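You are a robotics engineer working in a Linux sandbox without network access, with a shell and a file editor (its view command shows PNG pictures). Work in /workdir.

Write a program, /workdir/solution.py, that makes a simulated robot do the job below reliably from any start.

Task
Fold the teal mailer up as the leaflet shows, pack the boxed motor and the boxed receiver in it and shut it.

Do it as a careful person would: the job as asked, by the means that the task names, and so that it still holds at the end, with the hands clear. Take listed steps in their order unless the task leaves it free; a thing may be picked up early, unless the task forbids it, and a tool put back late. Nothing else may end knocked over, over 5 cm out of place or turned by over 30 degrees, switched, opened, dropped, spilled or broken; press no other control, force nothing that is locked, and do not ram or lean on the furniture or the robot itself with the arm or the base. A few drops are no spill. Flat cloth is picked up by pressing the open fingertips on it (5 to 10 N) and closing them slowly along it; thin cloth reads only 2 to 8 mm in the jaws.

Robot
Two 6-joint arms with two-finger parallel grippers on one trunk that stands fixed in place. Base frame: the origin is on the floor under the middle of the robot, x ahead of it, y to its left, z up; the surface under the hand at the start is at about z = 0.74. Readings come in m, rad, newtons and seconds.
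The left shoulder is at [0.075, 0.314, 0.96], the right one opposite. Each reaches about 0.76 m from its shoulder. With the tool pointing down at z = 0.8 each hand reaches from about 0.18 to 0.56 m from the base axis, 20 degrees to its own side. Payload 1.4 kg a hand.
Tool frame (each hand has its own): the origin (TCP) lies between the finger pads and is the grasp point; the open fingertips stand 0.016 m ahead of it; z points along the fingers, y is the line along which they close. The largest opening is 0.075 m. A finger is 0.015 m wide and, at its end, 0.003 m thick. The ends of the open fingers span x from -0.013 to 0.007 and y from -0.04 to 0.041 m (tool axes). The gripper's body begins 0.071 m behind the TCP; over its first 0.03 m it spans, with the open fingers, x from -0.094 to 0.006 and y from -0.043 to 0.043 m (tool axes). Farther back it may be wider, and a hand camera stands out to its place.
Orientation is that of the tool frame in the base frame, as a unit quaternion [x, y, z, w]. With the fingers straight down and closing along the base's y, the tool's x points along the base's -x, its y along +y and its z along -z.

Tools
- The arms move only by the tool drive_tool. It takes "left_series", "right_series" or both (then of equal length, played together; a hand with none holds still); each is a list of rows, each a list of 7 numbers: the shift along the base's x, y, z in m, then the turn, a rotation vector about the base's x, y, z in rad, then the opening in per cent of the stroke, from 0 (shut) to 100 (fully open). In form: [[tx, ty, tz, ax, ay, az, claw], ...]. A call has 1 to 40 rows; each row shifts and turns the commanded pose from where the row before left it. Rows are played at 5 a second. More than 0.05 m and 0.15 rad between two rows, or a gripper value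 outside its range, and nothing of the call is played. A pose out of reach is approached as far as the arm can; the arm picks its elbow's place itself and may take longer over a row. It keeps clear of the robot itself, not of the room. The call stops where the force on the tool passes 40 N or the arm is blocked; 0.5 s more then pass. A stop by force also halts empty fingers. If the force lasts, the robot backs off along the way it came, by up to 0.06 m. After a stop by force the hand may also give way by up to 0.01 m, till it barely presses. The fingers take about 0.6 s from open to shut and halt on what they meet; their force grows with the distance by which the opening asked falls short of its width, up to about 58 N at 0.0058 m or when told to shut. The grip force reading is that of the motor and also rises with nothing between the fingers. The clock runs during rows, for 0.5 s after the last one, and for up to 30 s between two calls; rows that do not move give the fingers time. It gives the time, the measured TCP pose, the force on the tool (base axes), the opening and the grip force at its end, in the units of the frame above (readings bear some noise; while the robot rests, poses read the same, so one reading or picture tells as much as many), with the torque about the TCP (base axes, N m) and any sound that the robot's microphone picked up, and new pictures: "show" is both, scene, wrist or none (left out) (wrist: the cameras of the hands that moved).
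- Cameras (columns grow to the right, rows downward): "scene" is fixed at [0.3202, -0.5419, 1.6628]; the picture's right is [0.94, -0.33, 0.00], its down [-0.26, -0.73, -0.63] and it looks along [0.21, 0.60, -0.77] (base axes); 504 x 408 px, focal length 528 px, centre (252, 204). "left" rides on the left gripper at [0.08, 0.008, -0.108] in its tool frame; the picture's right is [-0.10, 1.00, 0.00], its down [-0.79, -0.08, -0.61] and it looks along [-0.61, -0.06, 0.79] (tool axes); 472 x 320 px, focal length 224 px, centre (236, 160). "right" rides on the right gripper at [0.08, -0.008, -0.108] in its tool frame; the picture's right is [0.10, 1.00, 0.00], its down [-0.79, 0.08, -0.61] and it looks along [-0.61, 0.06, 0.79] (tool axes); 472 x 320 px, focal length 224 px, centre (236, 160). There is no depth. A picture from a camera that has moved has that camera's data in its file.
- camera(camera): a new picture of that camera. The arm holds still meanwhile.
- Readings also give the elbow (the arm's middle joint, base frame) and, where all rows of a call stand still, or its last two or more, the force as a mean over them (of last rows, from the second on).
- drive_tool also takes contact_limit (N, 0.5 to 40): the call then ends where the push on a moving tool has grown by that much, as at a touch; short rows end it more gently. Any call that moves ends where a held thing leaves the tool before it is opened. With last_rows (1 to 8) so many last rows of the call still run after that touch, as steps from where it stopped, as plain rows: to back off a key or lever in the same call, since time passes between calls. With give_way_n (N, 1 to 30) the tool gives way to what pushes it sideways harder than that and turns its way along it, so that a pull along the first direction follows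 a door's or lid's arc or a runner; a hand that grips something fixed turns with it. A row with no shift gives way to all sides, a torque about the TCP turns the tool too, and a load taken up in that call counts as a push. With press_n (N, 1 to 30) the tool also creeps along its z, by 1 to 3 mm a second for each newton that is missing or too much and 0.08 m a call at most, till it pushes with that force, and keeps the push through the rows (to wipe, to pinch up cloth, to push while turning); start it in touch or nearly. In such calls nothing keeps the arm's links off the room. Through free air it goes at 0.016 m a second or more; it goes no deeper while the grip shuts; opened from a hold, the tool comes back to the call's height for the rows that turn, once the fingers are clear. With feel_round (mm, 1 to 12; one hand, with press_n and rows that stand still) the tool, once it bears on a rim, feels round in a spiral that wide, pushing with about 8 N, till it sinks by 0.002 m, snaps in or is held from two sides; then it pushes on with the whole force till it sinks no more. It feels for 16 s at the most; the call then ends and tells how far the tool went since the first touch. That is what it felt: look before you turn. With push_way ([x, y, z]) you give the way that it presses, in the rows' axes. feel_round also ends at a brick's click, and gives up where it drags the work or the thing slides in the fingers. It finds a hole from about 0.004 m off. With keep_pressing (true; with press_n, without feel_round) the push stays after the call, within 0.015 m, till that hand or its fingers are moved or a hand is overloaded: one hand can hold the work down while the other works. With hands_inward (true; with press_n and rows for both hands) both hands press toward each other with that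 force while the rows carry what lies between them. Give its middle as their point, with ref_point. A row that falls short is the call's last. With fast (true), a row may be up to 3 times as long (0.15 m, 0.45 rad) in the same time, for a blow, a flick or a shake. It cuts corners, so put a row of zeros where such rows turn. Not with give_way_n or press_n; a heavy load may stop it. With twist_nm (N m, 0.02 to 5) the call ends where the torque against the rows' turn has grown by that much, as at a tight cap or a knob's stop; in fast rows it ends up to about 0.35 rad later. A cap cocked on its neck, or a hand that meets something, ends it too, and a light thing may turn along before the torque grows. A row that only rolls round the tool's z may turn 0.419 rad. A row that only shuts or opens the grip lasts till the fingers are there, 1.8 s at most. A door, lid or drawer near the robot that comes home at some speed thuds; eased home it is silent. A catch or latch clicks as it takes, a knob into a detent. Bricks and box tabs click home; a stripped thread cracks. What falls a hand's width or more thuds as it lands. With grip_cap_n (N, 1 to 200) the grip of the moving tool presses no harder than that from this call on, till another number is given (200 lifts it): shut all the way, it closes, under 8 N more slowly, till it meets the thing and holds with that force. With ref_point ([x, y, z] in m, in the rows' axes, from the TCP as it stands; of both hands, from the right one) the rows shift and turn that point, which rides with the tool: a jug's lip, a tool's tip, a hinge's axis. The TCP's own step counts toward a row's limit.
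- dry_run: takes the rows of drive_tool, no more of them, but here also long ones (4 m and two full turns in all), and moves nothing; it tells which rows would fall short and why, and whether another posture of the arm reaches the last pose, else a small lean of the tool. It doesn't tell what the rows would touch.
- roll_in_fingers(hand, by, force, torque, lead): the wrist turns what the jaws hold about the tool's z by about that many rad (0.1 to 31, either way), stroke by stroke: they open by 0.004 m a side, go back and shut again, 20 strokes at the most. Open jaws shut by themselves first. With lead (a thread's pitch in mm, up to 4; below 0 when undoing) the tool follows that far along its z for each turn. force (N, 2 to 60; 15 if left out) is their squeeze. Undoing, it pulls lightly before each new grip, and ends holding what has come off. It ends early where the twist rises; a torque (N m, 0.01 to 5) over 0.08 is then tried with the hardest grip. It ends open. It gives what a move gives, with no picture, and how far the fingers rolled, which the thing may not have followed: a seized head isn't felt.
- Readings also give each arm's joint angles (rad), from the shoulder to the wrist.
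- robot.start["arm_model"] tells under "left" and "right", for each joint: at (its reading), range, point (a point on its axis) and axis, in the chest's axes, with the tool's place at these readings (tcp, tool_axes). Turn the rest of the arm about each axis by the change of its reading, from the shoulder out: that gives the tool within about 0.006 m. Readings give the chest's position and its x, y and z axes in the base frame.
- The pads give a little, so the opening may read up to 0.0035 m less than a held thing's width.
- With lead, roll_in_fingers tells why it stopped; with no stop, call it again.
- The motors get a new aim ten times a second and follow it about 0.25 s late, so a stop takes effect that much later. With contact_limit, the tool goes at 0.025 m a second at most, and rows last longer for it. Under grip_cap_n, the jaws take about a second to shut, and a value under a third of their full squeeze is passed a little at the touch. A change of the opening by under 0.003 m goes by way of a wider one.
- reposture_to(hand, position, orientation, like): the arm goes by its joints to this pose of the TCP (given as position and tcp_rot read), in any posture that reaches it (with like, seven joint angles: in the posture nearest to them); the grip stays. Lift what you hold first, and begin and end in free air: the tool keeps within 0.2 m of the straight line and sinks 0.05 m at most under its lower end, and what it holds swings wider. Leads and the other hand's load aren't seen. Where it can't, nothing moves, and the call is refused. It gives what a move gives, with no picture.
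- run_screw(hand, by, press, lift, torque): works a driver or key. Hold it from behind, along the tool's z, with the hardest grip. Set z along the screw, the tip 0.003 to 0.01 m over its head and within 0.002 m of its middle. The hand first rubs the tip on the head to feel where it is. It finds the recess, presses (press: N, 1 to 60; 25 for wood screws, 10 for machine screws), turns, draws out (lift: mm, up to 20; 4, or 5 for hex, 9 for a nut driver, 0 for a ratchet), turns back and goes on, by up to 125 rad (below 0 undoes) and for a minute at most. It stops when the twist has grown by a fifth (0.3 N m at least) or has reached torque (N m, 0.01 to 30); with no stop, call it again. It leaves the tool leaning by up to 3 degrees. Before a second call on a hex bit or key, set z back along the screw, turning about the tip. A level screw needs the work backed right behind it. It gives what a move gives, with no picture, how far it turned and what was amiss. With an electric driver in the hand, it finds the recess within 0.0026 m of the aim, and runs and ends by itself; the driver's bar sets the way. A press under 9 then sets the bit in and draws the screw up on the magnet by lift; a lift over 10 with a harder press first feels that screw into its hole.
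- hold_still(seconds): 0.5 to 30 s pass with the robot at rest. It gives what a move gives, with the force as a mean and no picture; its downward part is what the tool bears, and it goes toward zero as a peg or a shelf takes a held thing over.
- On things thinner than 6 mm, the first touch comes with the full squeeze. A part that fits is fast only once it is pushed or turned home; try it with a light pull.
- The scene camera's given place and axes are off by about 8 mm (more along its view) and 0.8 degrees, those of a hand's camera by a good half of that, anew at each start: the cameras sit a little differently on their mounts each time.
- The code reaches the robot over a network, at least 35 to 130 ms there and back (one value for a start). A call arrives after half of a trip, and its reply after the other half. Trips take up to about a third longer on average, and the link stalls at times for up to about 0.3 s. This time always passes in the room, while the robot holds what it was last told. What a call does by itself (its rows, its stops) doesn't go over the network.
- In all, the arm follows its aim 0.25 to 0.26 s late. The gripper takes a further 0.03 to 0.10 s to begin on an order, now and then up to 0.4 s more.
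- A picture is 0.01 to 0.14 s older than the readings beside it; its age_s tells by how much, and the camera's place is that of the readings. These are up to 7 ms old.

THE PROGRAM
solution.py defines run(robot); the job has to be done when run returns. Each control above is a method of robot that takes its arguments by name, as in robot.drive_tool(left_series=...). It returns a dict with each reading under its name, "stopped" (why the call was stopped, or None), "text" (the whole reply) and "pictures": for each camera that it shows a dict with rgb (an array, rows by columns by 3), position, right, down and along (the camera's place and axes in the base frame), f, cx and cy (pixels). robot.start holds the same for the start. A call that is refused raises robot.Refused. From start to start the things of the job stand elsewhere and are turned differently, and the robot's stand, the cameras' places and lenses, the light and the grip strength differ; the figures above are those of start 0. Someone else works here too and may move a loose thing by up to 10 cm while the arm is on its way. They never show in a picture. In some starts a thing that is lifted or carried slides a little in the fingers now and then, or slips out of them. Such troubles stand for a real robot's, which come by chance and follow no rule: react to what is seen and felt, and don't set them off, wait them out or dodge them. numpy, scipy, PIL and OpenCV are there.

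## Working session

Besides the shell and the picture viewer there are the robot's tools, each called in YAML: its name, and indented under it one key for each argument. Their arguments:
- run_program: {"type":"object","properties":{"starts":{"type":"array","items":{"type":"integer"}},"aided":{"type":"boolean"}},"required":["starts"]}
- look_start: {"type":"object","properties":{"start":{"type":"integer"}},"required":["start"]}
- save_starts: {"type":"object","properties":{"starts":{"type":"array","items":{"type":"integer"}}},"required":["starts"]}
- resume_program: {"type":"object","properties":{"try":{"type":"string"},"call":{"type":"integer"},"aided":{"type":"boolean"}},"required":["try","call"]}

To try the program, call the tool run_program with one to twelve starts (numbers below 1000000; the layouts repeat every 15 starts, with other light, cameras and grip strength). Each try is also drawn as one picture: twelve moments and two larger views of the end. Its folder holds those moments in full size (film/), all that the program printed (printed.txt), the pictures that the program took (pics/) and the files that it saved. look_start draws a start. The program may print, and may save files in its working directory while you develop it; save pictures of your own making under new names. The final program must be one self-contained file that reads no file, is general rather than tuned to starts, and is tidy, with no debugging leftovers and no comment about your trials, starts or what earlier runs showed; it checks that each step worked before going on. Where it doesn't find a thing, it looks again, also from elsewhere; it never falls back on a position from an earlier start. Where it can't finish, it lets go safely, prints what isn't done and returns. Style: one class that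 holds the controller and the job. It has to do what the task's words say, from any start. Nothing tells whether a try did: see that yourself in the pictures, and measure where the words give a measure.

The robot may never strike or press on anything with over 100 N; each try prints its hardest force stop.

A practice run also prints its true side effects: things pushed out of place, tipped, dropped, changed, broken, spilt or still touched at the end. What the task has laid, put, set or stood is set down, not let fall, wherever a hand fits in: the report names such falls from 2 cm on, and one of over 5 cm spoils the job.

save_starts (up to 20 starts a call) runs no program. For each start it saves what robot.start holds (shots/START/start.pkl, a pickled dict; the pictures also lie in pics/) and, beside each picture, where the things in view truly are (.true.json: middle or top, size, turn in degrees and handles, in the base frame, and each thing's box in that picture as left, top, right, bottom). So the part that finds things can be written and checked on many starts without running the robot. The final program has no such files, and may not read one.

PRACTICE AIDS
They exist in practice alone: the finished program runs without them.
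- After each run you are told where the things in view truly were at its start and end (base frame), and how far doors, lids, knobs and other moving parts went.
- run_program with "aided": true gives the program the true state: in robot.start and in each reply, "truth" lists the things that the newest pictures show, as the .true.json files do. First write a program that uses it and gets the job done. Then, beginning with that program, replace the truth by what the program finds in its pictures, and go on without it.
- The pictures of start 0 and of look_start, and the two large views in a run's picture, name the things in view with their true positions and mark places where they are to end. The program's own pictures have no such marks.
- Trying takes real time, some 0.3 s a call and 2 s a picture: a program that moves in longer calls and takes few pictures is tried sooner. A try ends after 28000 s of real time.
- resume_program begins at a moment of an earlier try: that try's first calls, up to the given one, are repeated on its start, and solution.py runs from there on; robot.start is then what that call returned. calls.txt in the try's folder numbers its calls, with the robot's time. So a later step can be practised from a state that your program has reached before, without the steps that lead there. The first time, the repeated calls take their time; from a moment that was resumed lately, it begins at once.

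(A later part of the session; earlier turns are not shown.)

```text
truly, parts that move: teal mailer right front ear turns from 90 (shut) to 0 (open) degrees: -0 at the start, -6 to 159.1 on the way, 89.3 at the end; teal mailer left inner wall turns from 90 (shut) to 0 (open) degrees: -0 at the start, -0 to 111.2 on the way, 91.3 at the end; teal mailer left wall top turns from 90 (shut) to 0 (open) degrees: -0 at the start, -0 to 90.2 on the way, 87.9 at the end; teal mailer left front ear turns from 90 (shut) to 0 (open) degrees: -0 at the start, -6 to 158.6 on the way, 89.3 at the end; teal mailer front wall turns from 90 (shut) to 0 (open) degrees: 0 at the start, 0 to 137.7 on the way, 91.3 at the end; teal mailer left outer wall turns from 90 (shut) to 0 (open) degrees: -0 at the start, -0 to 91.1 on the way, 89.5 at the end; teal mailer right outer wall turns from 90 (shut) to 0 (open) degrees: -0 at the start, -0.1 to 90.6 on the way, 89.5 at the end; teal mailer right wall top turns from 90 (shut) to 0 (open) degrees: -0 at the start, -0 to 91.2 on the way, 87.2 at the end
The mailer is folded, packed and shut.

start 135: the program ran to its end; ended at 985 s after 502 calls; force stops 0; side effects: none; picture: runs/121_start135/film.png
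truly, at the start (base frame, m): teal mailer middle [0.445, 0.081, 0.741], turned -65.0 degrees; boxed motor middle [0.509, 0.268, 0.75], turned 137.0 degrees; teal mailer inside top [0.449, 0.082, 0.743], turned -65.0 degrees; boxed receiver middle [0.626, -0.143, 0.748], turned 17.0 degrees; guard post middle [0.44, -0.46, 0.784], turned -90.0 degrees; guard post middle [0.44, -0.505, 0.784], turned -90.0 degrees; guard post middle [0.44, -0.415, 0.784], turned -90.0 degrees; red thumb nut middle [0.366, -0.455, 0.747], turned -90.0 degrees; teal mailer left wall top middle [0.385, 0.211, 0.742], turned to -0.0 degrees (shut 90.0, open 0.0); teal mailer left inner wall middle [0.372, 0.239, 0.742], turned to -0.0 degrees (shut 90.0, open 0.0); brass spacer block middle [0.366, -0.535, 0.746], turned -87.0 degrees; teal mailer left outer wall middle [0.398, 0.182, 0.742], turned to 0.0 degrees (shut 90.0, open 0.0); red thumb nut middle [0.366, -0.403, 0.747], turned -90.0 degrees; teal mailer left back ear middle [0.468, 0.2, 0.741], turned to 0.0 degrees (shut 90.0, open 0.0); teal mailer left front ear middle [0.339, 0.141, 0.742], turned to 0.0 degrees (shut 90.0, open 0.0); teal mailer left lid wing middle [0.537, 0.225, 0.741], turned to -0.0 degrees (shut 90.0, open 0.0)
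truly, at the end (base frame, m): teal mailer right wall top middle [0.4, -0.076, 0.799], turned to 86.3 degrees (shut 90.0, open 0.0); teal mailer left wall top middle [0.374, 0.083, 0.799], turned to 86.8 degrees (shut 90.0, open 0.0); teal mailer right lid wing middle [0.401, -0.066, 0.779], turned to 93.3 degrees (shut 90.0, open 0.0); teal mailer right outer wall middle [0.4, -0.079, 0.77], turned to 89.5 degrees (shut 90.0, open 0.0); teal mailer right inner wall middle [0.399, -0.072, 0.771], turned to 92.9 degrees (shut 90.0, open 0.0); teal mailer left lid wing middle [0.378, 0.075, 0.779], turned to 89.4 degrees (shut 90.0, open 0.0); teal mailer left outer wall middle [0.373, 0.086, 0.77], turned to 89.5 degrees (shut 90.0, open 0.0); teal mailer left inner wall middle [0.374, 0.079, 0.771], turned to 92.5 degrees (shut 90.0, open 0.0); teal mailer lid middle [0.389, 0.004, 0.799], turned to 90.3 degrees (shut 90.0, open 0.0); teal mailer back wall middle [0.431, 0.011, 0.77], turned to 89.0 degrees (shut 90.0, open 0.0); teal mailer front wall middle [0.343, -0.004, 0.77], turned to 91.3 degrees (shut 90.0, open 0.0); red thumb nut middle [0.366, -0.403, 0.747], turned -90.0 degrees; red thumb nut middle [0.366, -0.455, 0.747], turned -90.0 degrees; guard ring middle [0.584, -0.467, 0.748], turned 0.0 degrees; leaflet middle [0.829, -0.096, 0.873], turned -82.0 degrees; yellow push-on propeller middle [0.498, 0.508, 0.748], turned -39.0 degrees
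truly, parts that move: teal mailer left wall top turns from 90 (shut) to 0 (open) degrees: -0 at the start, -0 to 89.8 on the way, 86.8 at the end; teal mailer left inner wall turns from 90 (shut) to 0 (open) degrees: -0 at the start, -0 to 107.5 on the way, 92.5 at the end; teal mailer left outer wall turns from 90 (shut) to 0 (open) degrees: 0 at the start, 0 to 91.3 on the way, 89.5 at the end; teal mailer left back ear turns from 90 (shut) to 0 (open) degrees: 0 at the start, 0 to 147.9 on the way, 89.3 at the end; teal mailer left front ear turns from 90 (shut) to 0 (open) degrees: 0 at the start, -4.2 to 156.5 on the way, 89.3 at the end; teal mailer left lid wing turns from 90 (shut) to 0 (open) degrees: -0 at the start, -0 to 150.6 on the way, 89.4 at the end; teal mailer front wall turns from 90 (shut) to 0 (open) degrees: -0 at the start, -0 to 136.7 on the way, 91.3 at the end; teal mailer right front ear turns from 90 (shut) to 0 (open) degrees: -0 at the start, -4.2 to 158.1 on the way, 89.4 at the end
The mailer is folded, packed and shut.

start 136: the program ran to its end; ended at 1015 s after 523 calls; force stops 0; side effects: none; picture: runs/121_start136/film.png
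truly, at the start (base frame, m): teal mailer middle [0.394, -0.004, 0.741], turned -110.0 degrees; boxed motor middle [0.531, 0.111, 0.75], turned 156.0 degrees; teal mailer inside top [0.398, -0.006, 0.743], turned -110.0 degrees; boxed receiver middle [0.397, -0.266, 0.748], turned -132.0 degrees; stubby aerial middle [0.318, 0.51, 0.761], turned -90.0 degrees; pink drone battery middle [0.32, 0.42, 0.753], turned -93.0 degrees; purple thumb nut middle [0.318, 0.563, 0.748], turned -90.0 degrees; red push-on propeller middle [0.448, 0.533, 0.748], turned -70.0 degrees; yellow push-on propeller middle [0.448, 0.408, 0.748], turned -39.0 degrees; teal mailer right inner wall middle [0.335, -0.169, 0.741], turned to -0.0 degrees (shut 90.0, open 0.0); teal mailer right wall top middle [0.346, -0.14, 0.741], turned to -0.0 degrees (shut 90.0, open 0.0); teal mailer right outer wall middle [0.356, -0.11, 0.741], turned to -0.0 degrees (shut 90.0, open 0.0); teal mailer right front ear middle [0.294, -0.074, 0.741], turned to -0.0 degrees (shut 90.0, open 0.0); teal mailer right back ear middle [0.428, -0.122, 0.741], turned to 0.0 degrees (shut 90.0, open 0.0); red push-on propeller middle [0.573, 0.545, 0.748], turned 23.0 degrees; yellow push-on propeller middle [0.574, 0.412, 0.748], turned -8.0 degrees
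truly, at the end (base frame, m): teal mailer right wall top middle [0.409, -0.086, 0.799], turned to 88.2 degrees (shut 90.0, open 0.0); teal mailer left wall top middle [0.395, 0.074, 0.799], turned to 88.3 degrees (shut 90.0, open 0.0); teal mailer right lid wing middle [0.412, -0.077, 0.777], turned to 90.7 degrees (shut 90.0, open 0.0); teal mailer right outer wall middle [0.409, -0.09, 0.77], turned to 89.5 degrees (shut 90.0, open 0.0); teal mailer right inner wall middle [0.409, -0.082, 0.771], turned to 91.1 degrees (shut 90.0, open 0.0); teal mailer left lid wing middle [0.399, 0.064, 0.777], turned to 93.7 degrees (shut 90.0, open 0.0); teal mailer left outer wall middle [0.395, 0.077, 0.77], turned to 89.5 degrees (shut 90.0, open 0.0); teal mailer left inner wall middle [0.395, 0.07, 0.771], turned to 90.9 degrees (shut 90.0, open 0.0); teal mailer lid middle [0.404, -0.006, 0.797], turned to 92.6 degrees (shut 90.0, open 0.0); teal mailer back wall middle [0.447, -0.002, 0.77], turned to 89.2 degrees (shut 90.0, open 0.0); teal mailer front wall middle [0.358, -0.01, 0.77], turned to 91.3 degrees (shut 90.0, open 0.0); yellow push-on propeller middle [0.448, 0.408, 0.748], turned -39.0 degrees; yellow push-on propeller middle [0.574, 0.412, 0.748], turned -8.0 degrees; leaflet middle [0.757, -0.018, 0.873], turned -99.0 degrees; pink drone battery middle [0.32, 0.42, 0.753], turned -93.0 degrees; guard post middle [0.39, -0.515, 0.784], turned -90.0 degrees
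truly, parts that move: teal mailer right inner wall turns from 90 (shut) to 0 (open) degrees: -0 at the start, -0 to 110.4 on the way, 91.1 at the end; teal mailer right wall top turns from 90 (shut) to 0 (open) degrees: -0 at the start, -0 to 91 on the way, 88.2 at the end; teal mailer right outer wall turns from 90 (shut) to 0 (open) degrees: -0 at the start, -0.1 to 90.4 on the way, 89.5 at the end; teal mailer right front ear turns from 90 (shut) to 0 (open) degrees: -0 at the start, -4.9 to 156.3 on the way, 89.3 at the end; teal mailer right back ear turns from 90 (shut) to 0 (open) degrees: 0 at the start, 0 to 142.3 on the way, 89.2 at the end; teal mailer left front ear turns from 90 (shut) to 0 (open) degrees: -0 at the start, -4.9 to 150.7 on the way, 89.3 at the end; teal mailer left inner wall turns from 90 (shut) to 0 (open) degrees: -0 at the start, -0 to 111.9 on the way, 90.9 at the end; teal mailer left wall top turns from 90 (shut) to 0 (open) degrees: -0 at the start, -0 to 89.6 on the way, 88.3 at the end
The mailer is folded, packed and shut.

start 137: the program ran to its end; ended at 1065 s after 527 calls; force stops 0; side effects: none; picture: runs/121_start137/film.png
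truly, at the start (base frame, m): teal mailer middle [0.474, 0.051, 0.741], turned -51.0 degrees; boxed motor middle [0.395, 0.311, 0.75], turned 159.0 degrees; teal mailer inside top [0.477, 0.054, 0.743], turned -51.0 degrees; boxed receiver middle [0.536, -0.211, 0.748], turned 97.0 degrees; brass spacer block middle [0.416, -0.485, 0.746], turned -87.0 degrees; guard post middle [0.49, -0.455, 0.784], turned -90.0 degrees; red thumb nut middle [0.416, -0.405, 0.747], turned -90.0 degrees; guard post middle [0.49, -0.41, 0.784], turned -90.0 degrees; teal mailer left inner wall middle [0.364, 0.187, 0.741], turned to -0.0 degrees (shut 90.0, open 0.0); teal mailer left wall top middle [0.384, 0.163, 0.741], turned to -0.0 degrees (shut 90.0, open 0.0); red thumb nut middle [0.416, -0.353, 0.747], turned -90.0 degrees; load cell middle [0.416, -0.646, 0.753], turned -90.0 degrees; teal mailer left outer wall middle [0.404, 0.138, 0.741], turned to -0.0 degrees (shut 90.0, open 0.0); teal mailer left front ear middle [0.356, 0.083, 0.741], turned to -0.0 degrees (shut 90.0, open 0.0); teal mailer left back ear middle [0.467, 0.173, 0.741], turned to 0.0 degrees (shut 90.0, open 0.0); teal mailer left lid wing middle [0.528, 0.214, 0.741], turned to 0.0 degrees (shut 90.0, open 0.0)
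truly, at the end (base frame, m): teal mailer right wall top middle [0.396, -0.087, 0.799], turned to 84.3 degrees (shut 90.0, open 0.0); teal mailer left wall top middle [0.376, 0.072, 0.799], turned to 82.7 degrees (shut 90.0, open 0.0); teal mailer right lid wing middle [0.398, -0.078, 0.778], turned to 91.4 degrees (shut 90.0, open 0.0); teal mailer right outer wall middle [0.397, -0.09, 0.77], turned to 89.5 degrees (shut 90.0, open 0.0); teal mailer left lid wing middle [0.38, 0.064, 0.778], turned to 90.2 degrees (shut 90.0, open 0.0); teal mailer right inner wall middle [0.396, -0.083, 0.771], turned to 94.9 degrees (shut 90.0, open 0.0); teal mailer left outer wall middle [0.376, 0.075, 0.77], turned to 89.5 degrees (shut 90.0, open 0.0); teal mailer left inner wall middle [0.377, 0.068, 0.772], turned to 96.5 degrees (shut 90.0, open 0.0); teal mailer lid middle [0.389, -0.007, 0.799], turned to 90.7 degrees (shut 90.0, open 0.0); teal mailer back wall middle [0.431, -0.002, 0.77], turned to 89.0 degrees (shut 90.0, open 0.0); teal mailer front wall middle [0.343, -0.013, 0.77], turned to 91.3 degrees (shut 90.0, open 0.0); guard post middle [0.49, -0.365, 0.784], turned -90.0 degrees; red thumb nut middle [0.416, -0.353, 0.747], turned -90.0 degrees; guard post middle [0.49, -0.41, 0.784], turned -90.0 degrees; red thumb nut middle [0.416, -0.405, 0.747], turned -90.0 degrees; guard post middle [0.49, -0.455, 0.784], turned -90.0 degrees
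truly, parts that move: teal mailer left inner wall turns from 90 (shut) to 0 (open) degrees: -0 at the start, -0 to 108.8 on the way, 96.5 at the end; teal mailer left wall top turns from 90 (shut) to 0 (open) degrees: -0 at the start, -0 to 87.1 on the way, 82.7 at the end; teal mailer left outer wall turns from 90 (shut) to 0 (open) degrees: -0 at the start, -0 to 92.4 on the way, 89.5 at the end; teal mailer left front ear turns from 90 (shut) to 0 (open) degrees: -0 at the start, -5.9 to 157.2 on the way, 89.4 at the end; teal mailer left back ear turns from 90 (shut) to 0 (open) degrees: 0 at the start, 0 to 151.4 on the way, 89.3 at the end; teal mailer left lid wing turns from 90 (shut) to 0 (open) degrees: 0 at the start, 0 to 154.1 on the way, 90.2 at the end; teal mailer right front ear turns from 90 (shut) to 0 (open) degrees: -0 at the start, -5.9 to 158.7 on the way, 89.4 at the end; teal mailer front wall turns from 90 (shut) to 0 (open) degrees: 0 at the start, 0 to 137.6 on the way, 91.3 at the end
The mailer is folded, packed and shut.

start 138: the program ran to its end; ended at 1010 s after 502 calls; force stops 0; side effects: none; picture: runs/121_start138/film.png
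truly, at the start (base frame, m): teal mailer middle [0.452, -0.034, 0.741], turned -96.0 degrees; boxed motor middle [0.39, 0.242, 0.75], turned 45.0 degrees; teal mailer inside top [0.456, -0.034, 0.743], turned -96.0 degrees; boxed receiver middle [0.404, -0.3, 0.748], turned 23.0 degrees; teal mailer right front ear middle [0.371, -0.125, 0.741], turned to -0.0 degrees (shut 90.0, open 0.0); teal mailer left front ear middle [0.39, 0.072, 0.741], turned to -0.0 degrees (shut 90.0, open 0.0); teal mailer left inner wall middle [0.469, 0.14, 0.741], turned to -0.0 degrees (shut 90.0, open 0.0); teal mailer left wall top middle [0.466, 0.11, 0.741], turned to -0.0 degrees (shut 90.0, open 0.0); teal mailer front wall middle [0.379, -0.026, 0.741], turned to 0.0 degrees (shut 90.0, open 0.0); teal mailer right outer wall middle [0.441, -0.145, 0.741], turned to -0.0 degrees (shut 90.0, open 0.0); teal mailer left outer wall middle [0.462, 0.078, 0.741], turned to -0.0 degrees (shut 90.0, open 0.0); teal mailer right wall top middle [0.437, -0.177, 0.741], turned to -0.0 degrees (shut 90.0, open 0.0); teal mailer right inner wall middle [0.434, -0.208, 0.741], turned to -0.0 degrees (shut 90.0, open 0.0); teal mailer left back ear middle [0.532, 0.058, 0.741], turned to 0.0 degrees (shut 90.0, open 0.0); teal mailer right back ear middle [0.513, -0.139, 0.741], turned to 0.0 degrees (shut 90.0, open 0.0); teal mailer back wall middle [0.524, -0.041, 0.741], turned to -0.0 degrees (shut 90.0, open 0.0)
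truly, at the end (base frame, m): teal mailer right wall top middle [0.418, -0.086, 0.799], turned to 87.1 degrees (shut 90.0, open 0.0); teal mailer left wall top middle [0.396, 0.073, 0.799], turned to 87.5 degrees (shut 90.0, open 0.0); teal mailer right outer wall middle [0.418, -0.089, 0.77], turned to 89.5 degrees (shut 90.0, open 0.0); teal mailer right lid wing middle [0.42, -0.076, 0.776], turned to 93.8 degrees (shut 90.0, open 0.0); teal mailer right inner wall middle [0.417, -0.082, 0.771], turned to 92.2 degrees (shut 90.0, open 0.0); teal mailer left lid wing middle [0.401, 0.065, 0.776], turned to 90.4 degrees (shut 90.0, open 0.0); teal mailer left outer wall middle [0.395, 0.076, 0.77], turned to 89.5 degrees (shut 90.0, open 0.0); teal mailer left inner wall middle [0.396, 0.069, 0.771], turned to 91.8 degrees (shut 90.0, open 0.0); teal mailer lid middle [0.409, -0.006, 0.797], turned to 93.4 degrees (shut 90.0, open 0.0); teal mailer back wall middle [0.451, 0.0, 0.77], turned to 89.2 degrees (shut 90.0, open 0.0); teal mailer front wall middle [0.363, -0.013, 0.77], turned to 91.3 degrees (shut 90.0, open 0.0); yellow push-on propeller middle [0.498, 0.408, 0.748], turned -39.0 degrees; leaflet middle [0.787, -0.122, 0.873], turned -95.0 degrees; pink drone battery middle [0.37, 0.42, 0.753], turned -93.0 degrees; yellow push-on propeller middle [0.624, 0.412, 0.748], turned -8.0 degrees; guard post middle [0.44, -0.515, 0.784], turned -90.0 degrees
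truly, parts that move: teal mailer right front ear turns from 90 (shut) to 0 (open) degrees: -0 at the start, -4.4 to 157.6 on the way, 89.4 at the end; teal mailer left front ear turns from 90 (shut) to 0 (open) degrees: -0 at the start, -4.4 to 156.7 on the way, 89.4 at the end; teal mailer left inner wall turns from 90 (shut) to 0 (open) degrees: -0 at the start, -0 to 111.5 on the way, 91.8 at the end; teal mailer left wall top turns from 90 (shut) to 0 (open) degrees: -0 at the start, -0 to 89.3 on the way, 87.5 at the end; teal mailer front wall turns from 90 (shut) to 0 (open) degrees: 0 at the start, 0 to 136.9 on the way, 91.3 at the end; teal mailer right outer wall turns from 90 (shut) to 0 (open) degrees: -0 at the start, -0.1 to 90.6 on the way, 89.5 at the end; teal mailer left outer wall turns from 90 (shut) to 0 (open) degrees: -0 at the start, -0 to 91.6 on the way, 89.5 at the end; teal mailer right wall top turns from 90 (shut) to 0 (open) degrees: -0 at the start, -0 to 90.9 on the way, 87.1 at the end
The mailer is folded, packed and shut.

start 139: the program ran to its end; ended at 1083 s after 604 calls; force stops 0; side effects: none; picture: runs/121_start139/film.png
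truly, at the start (base frame, m): teal mailer middle [0.492, -0.094, 0.741], turned -33.0 degrees; boxed motor middle [0.445, 0.208, 0.75], turned -13.0 degrees; teal mailer inside top [0.494, -0.091, 0.743], turned -33.0 degrees; boxed receiver middle [0.5, -0.455, 0.748], turned -90.0 degrees; red thumb nut middle [0.366, -0.553, 0.747], turned -90.0 degrees; red thumb nut middle [0.366, -0.605, 0.747], turned -90.0 degrees; teal mailer left inner wall middle [0.346, 0.002, 0.741], turned to -0.0 degrees (shut 90.0, open 0.0); guard post middle [0.44, -0.565, 0.784], turned -90.0 degrees; guard post middle [0.44, -0.61, 0.784], turned -90.0 degrees; teal mailer left wall top middle [0.372, -0.015, 0.741], turned to -0.0 degrees (shut 90.0, open 0.0); brass spacer block middle [0.366, -0.685, 0.746], turned -87.0 degrees; guard post middle [0.44, -0.655, 0.784], turned -90.0 degrees; teal mailer left outer wall middle [0.398, -0.032, 0.741], turned to -0.0 degrees (shut 90.0, open 0.0); teal mailer left back ear middle [0.449, 0.02, 0.741], turned to 0.0 degrees (shut 90.0, open 0.0); teal mailer left front ear middle [0.37, -0.099, 0.741], turned to -0.0 degrees (shut 90.0, open 0.0); teal mailer left lid wing middle [0.494, 0.077, 0.741], turned to 0.0 degrees (shut 90.0, open 0.0)
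truly, at the end (base frame, m): teal mailer middle [0.394, -0.016, 0.741], turned -85.0 degrees; boxed motor middle [0.385, 0.02, 0.753], turned 6.0 degrees; teal mailer inside top [0.398, -0.016, 0.743], turned -85.0 degrees; boxed receiver middle [0.388, -0.064, 0.751], turned 93.0 degrees; teal mailer left lid wing middle [0.405, 0.055, 0.815], turned to 95.2 degrees (shut 90.0, open 0.0); teal mailer right lid wing middle [0.417, -0.086, 0.815], turned to 90.5 degrees (shut 90.0, open 0.0); teal mailer left wall top middle [0.387, 0.064, 0.799], turned to 81.0 degrees (shut 90.0, open 0.0); teal mailer right wall top middle [0.401, -0.096, 0.799], turned to 82.1 degrees (shut 90.0, open 0.0); teal mailer left back ear middle [0.421, 0.066, 0.773], turned to 89.2 degrees (shut 90.0, open 0.0); teal mailer right back ear middle [0.434, -0.093, 0.773], turned to 89.2 degrees (shut 90.0, open 0.0); teal mailer lid middle [0.426, -0.014, 0.829], turned to 56.9 degrees (shut 90.0, open 0.0); teal mailer left outer wall middle [0.387, 0.067, 0.77], turned to 89.4 degrees (shut 90.0, open 0.0); teal mailer tuck flap middle [0.373, -0.018, 0.856], turned to 58.5 degrees (shut 90.0, open 0.0); teal mailer right outer wall middle [0.401, -0.1, 0.77], turned to 89.4 degrees (shut 90.0, open 0.0); teal mailer left inner wall middle [0.388, 0.06, 0.772], turned to 98.1 degrees (shut 90.0, open 0.0); teal mailer right front ear middle [0.37, -0.099, 0.772], turned to 89.2 degrees (shut 90.0, open 0.0)
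truly, parts that move: teal mailer left inner wall turns from 90 (shut) to 0 (open) degrees: -0 at the start, -0 to 107.9 on the way, 98.1 at the end; teal mailer left wall top turns from 90 (shut) to 0 (open) degrees: -0 at the start, -0 to 84.3 on the way, 81 at the end; teal mailer left outer wall turns from 90 (shut) to 0 (open) degrees: -0 at the start, -0 to 92.8 on the way, 89.4 at the end; teal mailer left back ear turns from 90 (shut) to 0 (open) degrees: 0 at the start, 0 to 145 on the way, 89.2 at the end; teal mailer left front ear turns from 90 (shut) to 0 (open) degrees: -0 at the start, -3.6 to 157.2 on the way, 89.2 at the end; teal mailer left lid wing turns from 90 (shut) to 0 (open) degrees: 0 at the start, 0 to 160.6 on the way, 95.2 at the end; teal mailer front wall turns from 90 (shut) to 0 (open) degrees: 0 at the start, 0 to 136.4 on the way, 78.3 at the end; teal mailer right front ear turns from 90 (shut) to 0 (open) degrees: -0 at the start, -3.6 to 159.8 on the way, 89.2 at the end
Stopped: could not tuck the lid in. Not done: shut the lid; square the mailer

start 140: the program ran to its end; ended at 962 s after 486 calls; force stops 0; side effects: none; picture: runs/121_start140/film.png
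truly, at the start (base frame, m): teal mailer middle [0.387, 0.044, 0.741], turned -79.0 degrees; boxed motor middle [0.518, 0.308, 0.75], turned -123.0 degrees; teal mailer inside top [0.391, 0.045, 0.743], turned -79.0 degrees; boxed receiver middle [0.304, -0.157, 0.748], turned 91.0 degrees; pink drone battery middle [0.32, 0.57, 0.753], turned -93.0 degrees; stubby aerial middle [0.318, 0.66, 0.761], turned -90.0 degrees; teal mailer right front ear middle [0.336, -0.067, 0.741], turned to -0.0 degrees (shut 90.0, open 0.0); teal mailer right outer wall middle [0.408, -0.066, 0.741], turned to -0.0 degrees (shut 90.0, open 0.0); teal mailer right wall top middle [0.414, -0.097, 0.741], turned to -0.0 degrees (shut 90.0, open 0.0); teal mailer front wall middle [0.315, 0.03, 0.741], turned to 0.0 degrees (shut 90.0, open 0.0); teal mailer right inner wall middle [0.42, -0.128, 0.741], turned to -0.0 degrees (shut 90.0, open 0.0); purple thumb nut middle [0.318, 0.713, 0.748], turned -90.0 degrees; yellow push-on propeller middle [0.448, 0.558, 0.748], turned -39.0 degrees; teal mailer right back ear middle [0.476, -0.04, 0.741], turned to 0.0 degrees (shut 90.0, open 0.0); red push-on propeller middle [0.448, 0.683, 0.748], turned -70.0 degrees; teal mailer back wall middle [0.459, 0.058, 0.741], turned to -0.0 degrees (shut 90.0, open 0.0)
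truly, at the end (base frame, m): teal mailer right wall top middle [0.389, -0.08, 0.799], turned to 87.0 degrees (shut 90.0, open 0.0); teal mailer left wall top middle [0.372, 0.08, 0.799], turned to 87.6 degrees (shut 90.0, open 0.0); teal mailer right outer wall middle [0.39, -0.083, 0.77], turned to 89.5 degrees (shut 90.0, open 0.0); teal mailer right lid wing middle [0.392, -0.07, 0.776], turned to 92.7 degrees (shut 90.0, open 0.0); teal mailer right inner wall middle [0.389, -0.076, 0.771], turned to 92.2 degrees (shut 90.0, open 0.0); teal mailer left lid wing middle [0.377, 0.073, 0.776], turned to 88.9 degrees (shut 90.0, open 0.0); teal mailer left outer wall middle [0.372, 0.083, 0.77], turned to 89.5 degrees (shut 90.0, open 0.0); teal mailer left inner wall middle [0.373, 0.076, 0.771], turned to 91.7 degrees (shut 90.0, open 0.0); teal mailer lid middle [0.383, 0.0, 0.796], turned to 93.4 degrees (shut 90.0, open 0.0); teal mailer back wall middle [0.425, 0.005, 0.77], turned to 89.2 degrees (shut 90.0, open 0.0); teal mailer front wall middle [0.337, -0.005, 0.77], turned to 91.3 degrees (shut 90.0, open 0.0); guard post middle [0.39, -0.365, 0.784], turned -90.0 degrees; red thumb nut middle [0.316, -0.353, 0.747], turned -90.0 degrees; guard post middle [0.39, -0.41, 0.784], turned -90.0 degrees; leaflet middle [0.753, 0.196, 0.873], turned -73.0 degrees; guard ring middle [0.534, -0.417, 0.748], turned 0.0 degrees
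truly, parts that move: teal mailer right front ear turns from 90 (shut) to 0 (open) degrees: -0 at the start, -6.1 to 160.5 on the way, 89.3 at the end; teal mailer right outer wall turns from 90 (shut) to 0 (open) degrees: -0 at the start, -0.1 to 90.4 on the way, 89.5 at the end; teal mailer right wall top turns from 90 (shut) to 0 (open) degrees: -0 at the start, -0 to 90.9 on the way, 87 at the end; teal mailer front wall turns from 90 (shut) to 0 (open) degrees: 0 at the start, 0 to 137.7 on the way, 91.3 at the end; teal mailer right inner wall turns from 90 (shut) to 0 (open) degrees: -0 at the start, -0 to 111.5 on the way, 92.2 at the end; teal mailer right back ear turns from 90 (shut) to 0 (open) degrees: 0 at the start, 0 to 145.2 on the way, 89.3 at the end; teal mailer back wall turns from 90 (shut) to 0 (open) degrees: -0 at the start, -0 to 98.9 on the way, 89.2 at the end; teal mailer left inner wall turns from 90 (shut) to 0 (open) degrees: -0 at the start, -0 to 111.7 on the way, 91.7 at the end
The mailer is folded, packed and shut.

start 141: the program ran to its end; ended at 980 s after 508 calls; force stops 1, the hardest at 40 N; side effects: none; picture: runs/121_start141/film.png
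truly, at the start (base frame, m): teal mailer middle [0.404, -0.028, 0.741], turned -74.0 degrees; boxed motor middle [0.315, 0.216, 0.75], turned -140.0 degrees; teal mailer inside top [0.408, -0.026, 0.743], turned -74.0 degrees; boxed receiver middle [0.361, -0.377, 0.748], turned -51.0 degrees; teal mailer left front ear middle [0.308, 0.047, 0.741], turned to -0.0 degrees (shut 90.0, open 0.0); teal mailer left outer wall middle [0.373, 0.08, 0.741], turned to -0.0 degrees (shut 90.0, open 0.0); teal mailer left wall top middle [0.364, 0.111, 0.741], turned to -0.0 degrees (shut 90.0, open 0.0); teal mailer left inner wall middle [0.355, 0.14, 0.741], turned to -0.0 degrees (shut 90.0, open 0.0); teal mailer front wall middle [0.334, -0.048, 0.741], turned to 0.0 degrees (shut 90.0, open 0.0); teal mailer left back ear middle [0.445, 0.087, 0.741], turned to 0.0 degrees (shut 90.0, open 0.0); teal mailer right front ear middle [0.363, -0.143, 0.741], turned to -0.0 degrees (shut 90.0, open 0.0); teal mailer back wall middle [0.475, -0.007, 0.741], turned to -0.0 degrees (shut 90.0, open 0.0); teal mailer right outer wall middle [0.436, -0.135, 0.741], turned to -0.0 degrees (shut 90.0, open 0.0); teal mailer right wall top middle [0.444, -0.166, 0.741], turned to -0.0 degrees (shut 90.0, open 0.0); teal mailer left lid wing middle [0.517, 0.101, 0.741], turned to 0.0 degrees (shut 90.0, open 0.0); teal mailer right inner wall middle [0.453, -0.195, 0.741], turned to -0.0 degrees (shut 90.0, open 0.0)
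truly, at the end (base frame, m): teal mailer right wall top middle [0.395, -0.096, 0.799], turned to 86.3 degrees (shut 90.0, open 0.0); teal mailer left wall top middle [0.391, 0.064, 0.799], turned to 86.8 degrees (shut 90.0, open 0.0); teal mailer right lid wing middle [0.398, -0.088, 0.776], turned to 88.9 degrees (shut 90.0, open 0.0); teal mailer right outer wall middle [0.395, -0.1, 0.77], turned to 89.5 degrees (shut 90.0, open 0.0); teal mailer left lid wing middle [0.395, 0.055, 0.776], turned to 92.6 degrees (shut 90.0, open 0.0); teal mailer left outer wall middle [0.391, 0.068, 0.77], turned to 89.5 degrees (shut 90.0, open 0.0); teal mailer right inner wall middle [0.395, -0.092, 0.771], turned to 92.9 degrees (shut 90.0, open 0.0); teal mailer left inner wall middle [0.391, 0.06, 0.771], turned to 92.5 degrees (shut 90.0, open 0.0); teal mailer lid middle [0.395, -0.016, 0.796], turned to 93.4 degrees (shut 90.0, open 0.0); teal mailer back wall middle [0.438, -0.015, 0.77], turned to 89.2 degrees (shut 90.0, open 0.0); teal mailer front wall middle [0.349, -0.017, 0.77], turned to 91.3 degrees (shut 90.0, open 0.0); leaflet middle [0.742, 0.063, 0.873], turned -89.0 degrees; guard post middle [0.34, -0.465, 0.784], turned -90.0 degrees; yellow push-on propeller middle [0.398, 0.458, 0.748], turned -39.0 degrees; red thumb nut middle [0.266, -0.453, 0.747], turned -90.0 degrees; guard post middle [0.34, -0.51, 0.784], turned -90.0 degrees
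truly, parts that move: teal mailer left front ear turns from 90 (shut) to 0 (open) degrees: -0 at the start, -6.8 to 155.3 on the way, 89.3 at the end; teal mailer left outer wall turns from 90 (shut) to 0 (open) degrees: -0 at the start, -0 to 91.1 on the way, 89.5 at the end; teal mailer left wall top turns from 90 (shut) to 0 (open) degrees: -0 at the start, -0 to 90.3 on the way, 86.8 at the end; teal mailer left inner wall turns from 90 (shut) to 0 (open) degrees: -0 at the start, -0 to 108.6 on the way, 92.5 at the end; teal mailer front wall turns from 90 (shut) to 0 (open) degrees: 0 at the start, 0 to 138 on the way, 91.3 at the end; teal mailer left back ear turns from 90 (shut) to 0 (open) degrees: 0 at the start, 0 to 144.6 on the way, 89.3 at the end; teal mailer right front ear turns from 90 (shut) to 0 (open) degrees: -0 at the start, -6.8 to 159 on the way, 89.4 at the end; teal mailer back wall turns from 90 (shut) to 0 (open) degrees: -0 at the start, -0 to 99 on the way, 89.2 at the end
While trying to lock the left wall: an arm was stopped on its way.
The mailer is folded, packed and shut.
```

```bash
cd /workdir; python3 dev/stat.py 121; grep -n -E "TROUBLE|FAILED" runs/121_*/log.txt | cut -c1-200; grep -E "pressed|stroked|steer|TRY|let go|lid" runs/121_start139/log.txt | tail -70 | cut -c1-250
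```

```text
121/132 ...CC wrap b ? t 75 12 90 59 | f 80 b 79 | steer 11 max 6 go 80 79 102 | end 91 89 92 86 87
121/133 C.C wrap b ? t 71 12 90 56 | f 81 b 80 | steer 11 max 5 go 81 79 103 | end 91 89 93 87 87
121/134 .CC wrap b ? t 72 12 91 57 | f 80 b 80 | steer 11 max 6 go 80 79 102 | end 91 89 92 87 87
121/135 C.C wrap b ? t 74 12 90 61 | f 80 b 79 | steer 11 max 5 go 80 79 100 | end 91 89 90 86 86
121/136 CC wrap b ? t 70 12 90 56 | f 80 b 80 | steer 11 max 6 go 80 80 102 | end 91 89 92 88 88
121/137 C.C wrap b ? t 76 12 89 59 | f 79 b 78 | steer 11 max 5 go 79 78 102 | end 91 89 90 84 82
121/138 .CC wrap b ? t 73 12 90 57 | f 80 b 79 | steer 11 max 5 go 80 79 103 | end 91 89 93 87 87
121/139 C.C wrap b ? t 75 12 88 57 | f 78 b 77 | steer 38 max 13 go 78 77 71 78 75 73 78 74 76 | end ? ? 56 82 81
121/140 C.C wrap b ? t 76 12 90 58 | f 80 b 80 | steer 11 max 5 go 80 79 103 | end 91 89 93 87 87
121/141 .C.C wrap b ? t 73 12 91 58 | f 81 b 79 | steer 11 max 5 go 81 79 103 | end 91 89 93 86 86
runs/121_start139/log.txt:211:591 FAILED shut could not tuck the lid in 
runs/121_start141/log.txt:84:283 TROUBLE lock the left wall an arm was stopped on its way 
479   steer 1 [-1.1  1.7  0.3] [-0.7  0.   0.6] [0.413, -0.019, 0.741] -92.0 back=77.3 lid=31.8 tuck=93.2 Rw=90.9 Rt=82.3 Ri=96.9 Lfe=89.2 Lbe=89.2 Lw=95.4 Lo=89.4 Lt=81.1 Li=98.1
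481   steer 1 [-1.1  0.2  1.1] [-1.5  1.2  0.8] [0.413, -0.019, 0.741] -92.0 back=77.3 lid=34.2 tuck=96.6 Rw=90.9 Rt=82.3 Ri=96.9 Lfe=89.2 Lbe=89.2 Lw=95.4 Lo=89.4 Lt=81.1 Li=98.1
483   steer 1 [-1.4 -1.3 -0.7] [-2.3  1.3  1.6] [0.413, -0.019, 0.741] -92.0 front=78.9 back=77.3 lid=46.9 tuck=96.7 Rw=90.9 Rt=82.3 Ri=96.9 Lbe=89.2 Lw=95.4 Lo=89.4 Lt=81.1 Li=98.1
485   steer 1 [-2.2 -1.  -2.6] [0. 0. 0.] [0.412, -0.019, 0.741] -91.0 front=78.9 back=77.4 lid=54.5 tuck=97.8 Rw=90.9 Rt=82.3 Ri=96.9 Lbe=89.2 Lw=95.4 Lo=89.4 Lt=81.1 Li=98.1
485   steer -1 [-0.5  4.7  7.5] [0. 0. 0.] 
487   steer 1 [-1.4  0.6 -0. ] [-1.6 -0.7 -1.8] [0.411, -0.018, 0.741] -91.0 front=78.9 back=77.4 lid=56.2 tuck=97.7 Rw=90.9 Rt=82.3 Ri=96.9 Lbe=89.2 Lw=95.4 Lo=89.4 Lt=81.1 Li=98.1
487   steer -1 [0.5 5.5 2.1] [-0.3  3.3  5.2] 
489   steer 1 [-0.2 -0.5  1.9] [-2.5 -0.3 -1.9] [0.414, -0.018, 0.741] -90.0 front=78.9 back=77.4 lid=69.8 tuck=93.5 Rw=90.9 Rt=82.3 Ri=96.9 Lbe=89.2 Lw=95.4 Lo=89.4 Lt=81.1 Li=98.1
489   steer -1 [ 0.4  1.9 -1.6] [0.  7.1 6.7] 
491   steer 1 [ 0.8 -1.5  0.3] [-2.6 -0.7 -0.5] [0.416, -0.018, 0.741] -90.0 front=78.9 back=77.4 lid=77.2 tuck=90.3 Rfe=89.2 Rw=90.9 Rt=82.3 Ri=96.9 Lbe=89.2 Lw=95.4 Lt=81.1 Li=98.1
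491   steer -1 [-0.3 -0.2 -0.6] [0.3 8.5 5.6] 
493   steer 1 [ 0.8 -2.9 -1.8] [-2.1 -1.7 -0.3] [0.416, -0.018, 0.741] -90.0 front=78.9 back=77.4 lid=81.9 tuck=89.5 Rfe=89.2 Rw=90.9 Rt=82.3 Ri=96.9 Lbe=89.2 Lw=95.4 Lt=81.1 Li=98.1
493   steer -1 [-0.7 -0.1 -0.5] [0.1 8.3 5.1] 
495   steer 1 [-3.7 -6.   1. ] [0. 0. 0.] [0.416, -0.018, 0.741] -90.0 front=78.9 back=77.4 lid=84.9 tuck=78.9 Rfe=89.2 Rw=90.9 Ro=89.4 Rt=82.3 Ri=96.9 Lbe=89.2 Lw=95.4 Li=98.1
497   steer 1 [-3.4 -7.3  1. ] [-2.6 -4.2  0. ] [0.416, -0.018, 0.741] -90.0 front=78.8 back=77.4 lid=84.8 tuck=78.9 Rfe=89.2 Rw=90.9 Rt=82.3 Ri=96.9 Lbe=89.2 Lw=95.4 Lt=81.1 Li=98.1
499   steer 1 [-3.5 -5.9  1.6] [-4.9 -5.1  0. ] [0.414, -0.018, 0.741] -91.0 front=78.8 back=77.4 lid=90.5 tuck=78.6 Rfe=89.2 Rw=90.8 Ro=89.4 Rt=82.3 Ri=96.9 Lbe=89.2 Lw=95.4 Li=98.1
501 lid down [  3.3 -23.3  64.2] [0.414, -0.018, 0.741] -91.0 front=78.8 back=77.4 lid=90.9 tuck=78.5 Rfe=89.2 Rw=90.8 Ro=89.4 Rt=82.3 Ri=96.9 Lbe=89.2 Lw=95.4 Li=98.1
504 let go [0.409, -0.017, 0.741] -91.0 front=78.8 back=77.1 lid=71.9 tuck=60.7 Rfe=89.2 Rw=91.1 Ro=89.4 Rt=82.2 Ri=97.0 Lbe=89.2 Lw=95.3 Lt=81.1
509 LOOK [1, -1] 0.81/340 [399.5 -13.7] -90.1 d [-4.3 -1.7] front=78 back=77 lid=57(55) tuck=58 Rfe=90~3(89) Rbe=90~3(89) Rw=92(91) Ro=90(89) Rt=90~3(82) Ri=90~3(97) Lfe=90~3(89) Lbe=90~3(89) Lw=96(95) Lo=90(89) Lt=90~3(81) Li=90~3(98)
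509 TRY tuck the lid in 0 margin -25.8
512 LOOK [1] 0.87/149 [398.8 -12. ] -89.6 d [-0.7  1.7] front=78(79) back=77(77) lid=57(55) tuck=58 Rfe=90~3 Rbe=89~3(89) Rw=93(91) Ro=90 Rt=90~3(82) Ri=90~3(97) Lfe=90~3(89) Lbe=90~3(89) Lw=96(95) Lo=90(89) Lt=90~3(81) Li=90~3(98)
516   steer 1 [-2.9  4.7  4.8] [0. 0. 0.] [0.407, -0.017, 0.741] -90.0 front=78.8 back=77.1 lid=62.6 tuck=68.8 Rfe=89.2 Rw=91.1 Rt=82.2 Ri=97.0 Lbe=89.2 Lw=95.3 Lo=89.4 Lt=81.1 Li=98.1
518   steer 1 [-3.6  5.6  5. ] [-2.   3.3  3.4] [0.409, -0.018, 0.741] -90.0 front=78.8 back=77.1 lid=68.2 tuck=79.8 Rfe=89.2 Rw=91.1 Rt=82.2 Ri=97.0 Lbe=89.2 Lw=95.3 Lo=89.4 Lt=81.1 Li=98.1
520   steer 1 [-3.5  1.9  2.3] [-4.5  7.2  6.9] [0.409, -0.018, 0.741] -89.0 front=78.8 back=77.1 lid=68.3 tuck=84.6 Rfe=89.2 Rw=91.1 Rt=82.2 Ri=97.0 Lbe=89.2 Lw=95.3 Lo=89.4 Lt=81.1 Li=98.1
522   steer 1 [-3.4  2.1  3.1] [-7.   8.5  8.5] [0.409, -0.018, 0.741] -89.0 front=78.8 back=77.1 lid=68.9 tuck=84.5 Rfe=89.2 Rw=91.1 Rt=82.2 Ri=97.0 Lbe=89.2 Lw=95.3 Lo=89.4 Lt=81.1 Li=98.1
524   steer 1 [-6.1  7.6  8.9] [0. 0. 0.] [0.407, -0.018, 0.741] -87.0 front=78.8 back=77.1 lid=76.3 tuck=76.7 Rfe=89.2 Rw=91.0 Rt=82.2 Ri=97.0 Lbe=89.2 Lw=95.3 Lo=89.4 Lt=81.1 Li=98.1
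524   steer -1 [-0.8  4.9  6.9] [0. 0. 0.] 
526   steer 1 [-5.9  7.3  7.5] [-4.3  5.3  6.2] [0.408, -0.018, 0.742] -87.0 front=78.8 back=77.1 lid=75.1 tuck=75.1 Rfe=89.2 Rw=91.0 Rt=82.2 Ri=97.0 Lbe=89.2 Lw=95.3 Lo=89.4 Lt=81.1 Li=98.1
526   steer -1 [0.2 4.  1.2] [-0.6  3.4  4.8] 
528   steer 1 [-3.7  4.   5.1] [-8.4 10.4 11.4] [0.411, -0.016, 0.742] -87.0 front=78.8 back=77.1 lid=73.7 tuck=75.1 Rfe=89.2 Rw=91.0 Rt=82.2 Ri=97.0 Lbe=89.2 Lw=95.3 Lo=89.4 Lt=81.1 Li=98.1
528   steer -1 [0.7 0.6 0.3] [-0.4  6.2  5.7] 
530   steer 1 [-2.7  0.6  2.8] [-11.   13.1  13. ] [0.412, -0.016, 0.742] -87.0 front=78.8 back=77.1 lid=76.3 tuck=79.7 Rfe=89.2 Rw=91.0 Rt=82.2 Ri=97.0 Lbe=89.2 Lw=95.3 Lo=89.4 Lt=81.1 Li=98.1
530   steer -1 [ 0.6 -0.1  1.2] [0.1 6.6 5.9] 
532   steer 1 [ 3.8 -4.4 -3.8] [-12.9  13.1  13. ] [0.412, -0.016, 0.742] -88.0 front=78.8 back=77.1 lid=81.8 tuck=82.3 Rfe=89.2 Rw=91.0 Rt=82.2 Ri=97.0 Lbe=89.2 Lw=95.3 Lo=89.4 Lt=81.1 Li=98.1
532   steer -1 [ 0.4 -1.   0.3] [0.5 6.6 6.8] 
534   steer 1 [ 3.3 -4.3 -2.2] [-10.2  10.   10.3] [0.412, -0.016, 0.742] -88.0 front=78.8 back=77.1 lid=88.2 tuck=80.6 Rfe=89.2 Rw=91.0 Rt=82.2 Ri=97.0 Lfe=89.2 Lbe=89.2 Lw=95.3 Lt=81.1 Li=98.1
534   steer -1 [ 0.  -1.4  0.6] [0.8 5.9 7. ] 
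536   steer 1 [-5.8 -3.6  4. ] [0. 0. 0.] [0.41, -0.017, 0.741] -88.0 front=78.8 back=77.1 lid=90.3 tuck=78.3 Rfe=89.2 Rw=91.0 Ro=89.4 Rt=82.2 Ri=97.0 Lbe=89.2 Lw=95.3 Lt=81.1 Li=98.1
538   steer 1 [-5.6 -4.2  5.4] [-4.1 -2.5  0. ] [0.404, -0.018, 0.741] -88.0 front=78.4 back=77.1 lid=90.5 tuck=78.0 Rfe=89.2 Rw=90.9 Ro=89.4 Rt=82.2 Ri=97.0 Lbe=89.2 Lw=95.3 Lt=81.1 Li=98.1
540   steer 1 [-4.  -5.3  2.2] [-5. -5.  0.] [0.403, -0.018, 0.741] -89.0 front=78.4 back=77.1 lid=90.6 tuck=78.0 Rfe=89.2 Rw=90.9 Ro=89.4 Rt=82.2 Ri=97.0 Lbe=89.2 Lw=95.3 Lt=81.1 Li=98.1
542 lid down [  3.8 -24.   63.7] [0.403, -0.018, 0.741] -89.0 front=78.4 back=77.1 lid=91.0 tuck=77.9 Rfe=89.2 Rw=90.9 Ro=89.4 Rt=82.2 Ri=97.0 Lbe=89.2 Lw=95.3 Lt=81.1 Li=98.1
545 let go [0.4, -0.017, 0.741] -89.0 front=78.4 back=75.8 lid=73.6 tuck=63.3 Rfe=89.2 Rw=91.0 Ro=89.4 Rt=82.2 Ri=97.0 Lbe=89.2 Lw=95.3 Lt=81.1 Li=98.1
550 LOOK [1, -1] 0.82/349 [390.8 -13.8] -87.9 d [-8.  -1.8] front=78 back=76 lid=56(56) tuck=59(58) Rfe=90~3(89) Rbe=89~3(89) Rw=93(91) Ro=90(89) Rt=90~3(82) Ri=90~3(97) Lfe=90~3(89) Lbe=90~3(89) Lw=96(95) Lo=90(89) Lt=90~3(81) Li=90~3(98)
550 TRY tuck the lid in 1 margin -26.9
553 LOOK [1] 0.88/147 [389.2 -12.6] -87.2 d [-1.6  1.2] front=78(78) back=76(76) lid=56(55) tuck=59 Rfe=89~3 Rbe=89~3(89) Rw=93(91) Ro=90(89) Rt=90~3(82) Ri=90~3 Lfe=90~3(89) Lbe=90~3(89) Lw=96(95) Lo=90(89) Lt=90~3(81) Li=90~3(98)
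557   steer 1 [-2.4  3.3  3.9] [0. 0. 0.] [0.398, -0.018, 0.741] -88.0 front=78.4 back=75.7 lid=63.6 tuck=69.3 Rfe=89.2 Rw=91.0 Rt=82.2 Lfe=89.2 Lbe=89.2 Lw=95.3 Lo=89.4 Lt=81.1 Li=98.1
559   steer 1 [-3.2  5.5  4.8] [-1.7  2.3  2.7] [0.398, -0.018, 0.741] -87.0 front=78.4 back=75.6 lid=70.3 tuck=78.9 Rfe=89.2 Rw=91.0 Rt=82.2 Ri=97.0 Lbe=89.2 Lw=95.3 Lo=89.4 Lt=81.1 Li=98.1
561   steer 1 [-3.3  1.9  3.1] [-3.9  6.2  6.1] [0.399, -0.018, 0.741] -87.0 front=78.4 back=75.3 lid=71.2 tuck=83.5 Rfe=89.2 Rw=91.0 Rt=82.2 Ri=97.0 Lbe=89.2 Lw=95.3 Lo=89.4 Lt=81.1 Li=98.1
563   steer 1 [-2.7  2.5  3.2] [-6.3  7.5  8.2] [0.399, -0.018, 0.741] -87.0 front=78.4 back=75.3 lid=71.2 tuck=83.4 Rfe=89.2 Rw=91.0 Rt=82.2 Ri=97.0 Lbe=89.2 Lw=95.3 Lo=89.4 Lt=81.1 Li=98.1
565   steer 1 [-4.7  7.5  7.5] [0. 0. 0.] [0.395, -0.018, 0.741] -85.0 front=78.4 back=75.3 lid=76.0 tuck=79.6 Rfe=89.2 Rw=91.0 Rt=82.2 Ri=97.0 Lbe=89.2 Lw=95.2 Lo=89.4 Lt=81.1 Li=98.1
565   steer -1 [0.9 5.6 7.9] [0. 0. 0.] 
567   steer 1 [-5.   7.4  6.6] [-3.3  5.3  5.3] [0.395, -0.018, 0.741] -84.0 front=78.4 back=75.3 lid=75.2 tuck=78.2 Rfe=89.2 Rw=91.0 Rt=82.2 Ri=97.0 Lbe=89.2 Lw=95.2 Lo=89.4 Lt=81.1 Li=98.1
567   steer -1 [1.7 5.8 5.2] [0.6 3.9 5.5] 
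569   steer 1 [-2.4  1.6  2.5] [-6.7 10.4  9.9] [0.404, -0.016, 0.743] -86.0 front=78.4 back=75.3 lid=73.3 tuck=77.0 Rfe=89.2 Rw=91.0 Rt=82.2 Ri=97.0 Lbe=89.2 Lw=95.2 Lo=89.4 Lt=81.1 Li=98.1
569   steer -1 [-1.1 -2.1 -2.5] [1.8 8.  9.2] 
571   steer 1 [-1.7 -0.7  0.5] [-8.4 11.5 11.7] [0.404, -0.016, 0.743] -86.0 front=78.4 back=75.3 lid=76.6 tuck=78.2 Rfe=89.2 Rw=91.0 Rt=82.2 Ri=97.0 Lbe=89.2 Lw=95.2 Lo=89.4 Lt=81.1 Li=98.1
571   steer -1 [-1.1 -2.4 -1.6] [1.  6.5 7.4] 
573   steer 1 [ 0.9 -3.2 -1.6] [-9.6 11.  12.1] [0.402, -0.016, 0.742] -85.0 front=78.4 back=75.3 lid=81.8 tuck=83.6 Rfe=89.2 Rw=91.0 Rt=82.2 Ri=97.0 Lbe=89.2 Lw=95.2 Lt=81.1 Li=98.1
573   steer -1 [ 0.6 -1.8  1.1] [0.2 4.8 6.3] 
575   steer 1 [ 0.8 -3.3 -3.5] [-9.   8.8 11. ] [0.402, -0.016, 0.742] -85.0 front=78.4 back=75.3 lid=86.7 tuck=82.8 Rfe=89.2 Rw=91.0 Ro=89.4 Rt=82.2 Ri=97.0 Lbe=89.2 Lw=95.2 Lt=81.1 Li=98.1
575   steer -1 [ 0.6 -1.1  0.2] [0.7 3.5 7. ] 
577   steer 1 [-2.4 -5.3  0.2] [0. 0. 0.] [0.4, -0.016, 0.741] -84.0 front=78.4 back=75.4 lid=86.8 tuck=75.6 Rfe=89.2 Rw=91.0 Ro=89.4 Rt=82.2 Ri=97.0 Lbe=89.2 Lw=95.2 Lt=81.1 Li=98.1
579   steer 1 [-3.9 -4.   4.4] [-1.7 -3.7  0. ] [0.398, -0.017, 0.741] -85.0 front=78.4 back=75.4 lid=91.9 tuck=75.7 Rfe=89.2 Rw=90.9 Ro=89.4 Rt=82.2 Ri=97.0 Lbe=89.2 Lw=95.2 Lt=81.1 Li=98.1
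581   steer 1 [-2.8 -4.8  1.1] [-4.3 -4.8  0. ] [0.398, -0.017, 0.741] -85.0 front=78.4 back=75.4 lid=92.3 tuck=75.7 Rfe=89.2 Rw=90.7 Ro=89.4 Rt=82.2 Ri=97.1 Lbe=89.2 Lw=95.2 Lt=81.1 Li=98.1
583 lid down [  2.6 -23.4  64.8] [0.398, -0.017, 0.741] -85.0 front=78.4 back=75.2 lid=92.9 tuck=75.4 Rfe=89.2 Rw=90.5 Ro=89.4 Rt=82.2 Ri=97.1 Lbe=89.2 Lw=95.2 Lt=81.1 Li=98.1
586 let go [0.394, -0.016, 0.741] -85.0 front=78.3 back=74.4 lid=76.0 tuck=58.9 Rfe=89.2 Rw=90.5 Ro=89.4 Rt=82.1 Ri=97.1 Lbe=89.2 Lw=95.2 Lt=81.0 Li=98.1
591 LOOK [1, -1] 0.83/347 [385.6 -12.8] -84.3 d [-3.6 -0.2] front=78 back=75 lid=57(57) tuck=59(58) Rfe=89~3(89) Rbe=89~3(89) Rw=93(90) Ro=90(89) Rt=90~3(82) Ri=90~3 Lfe=90~3(89) Lbe=90~3(89) Lw=96(95) Lo=90(89) Lt=90~3(81) Li=90~3(98)
591 TRY tuck the lid in 2 margin -27.1
591 FAILED shut could not tuck the lid in 
604 END [0.394, -0.016, 0.741] -85.0 lid=56.9 tuck=58.5 Rfe=89.2 Rbe=89.2 Rw=90.5 Ro=89.4 Rt=82.1 Lfe=89.2 Lbe=89.2 Lw=95.2 Lo=89.4 Lt=81.0 Li=98.1
```

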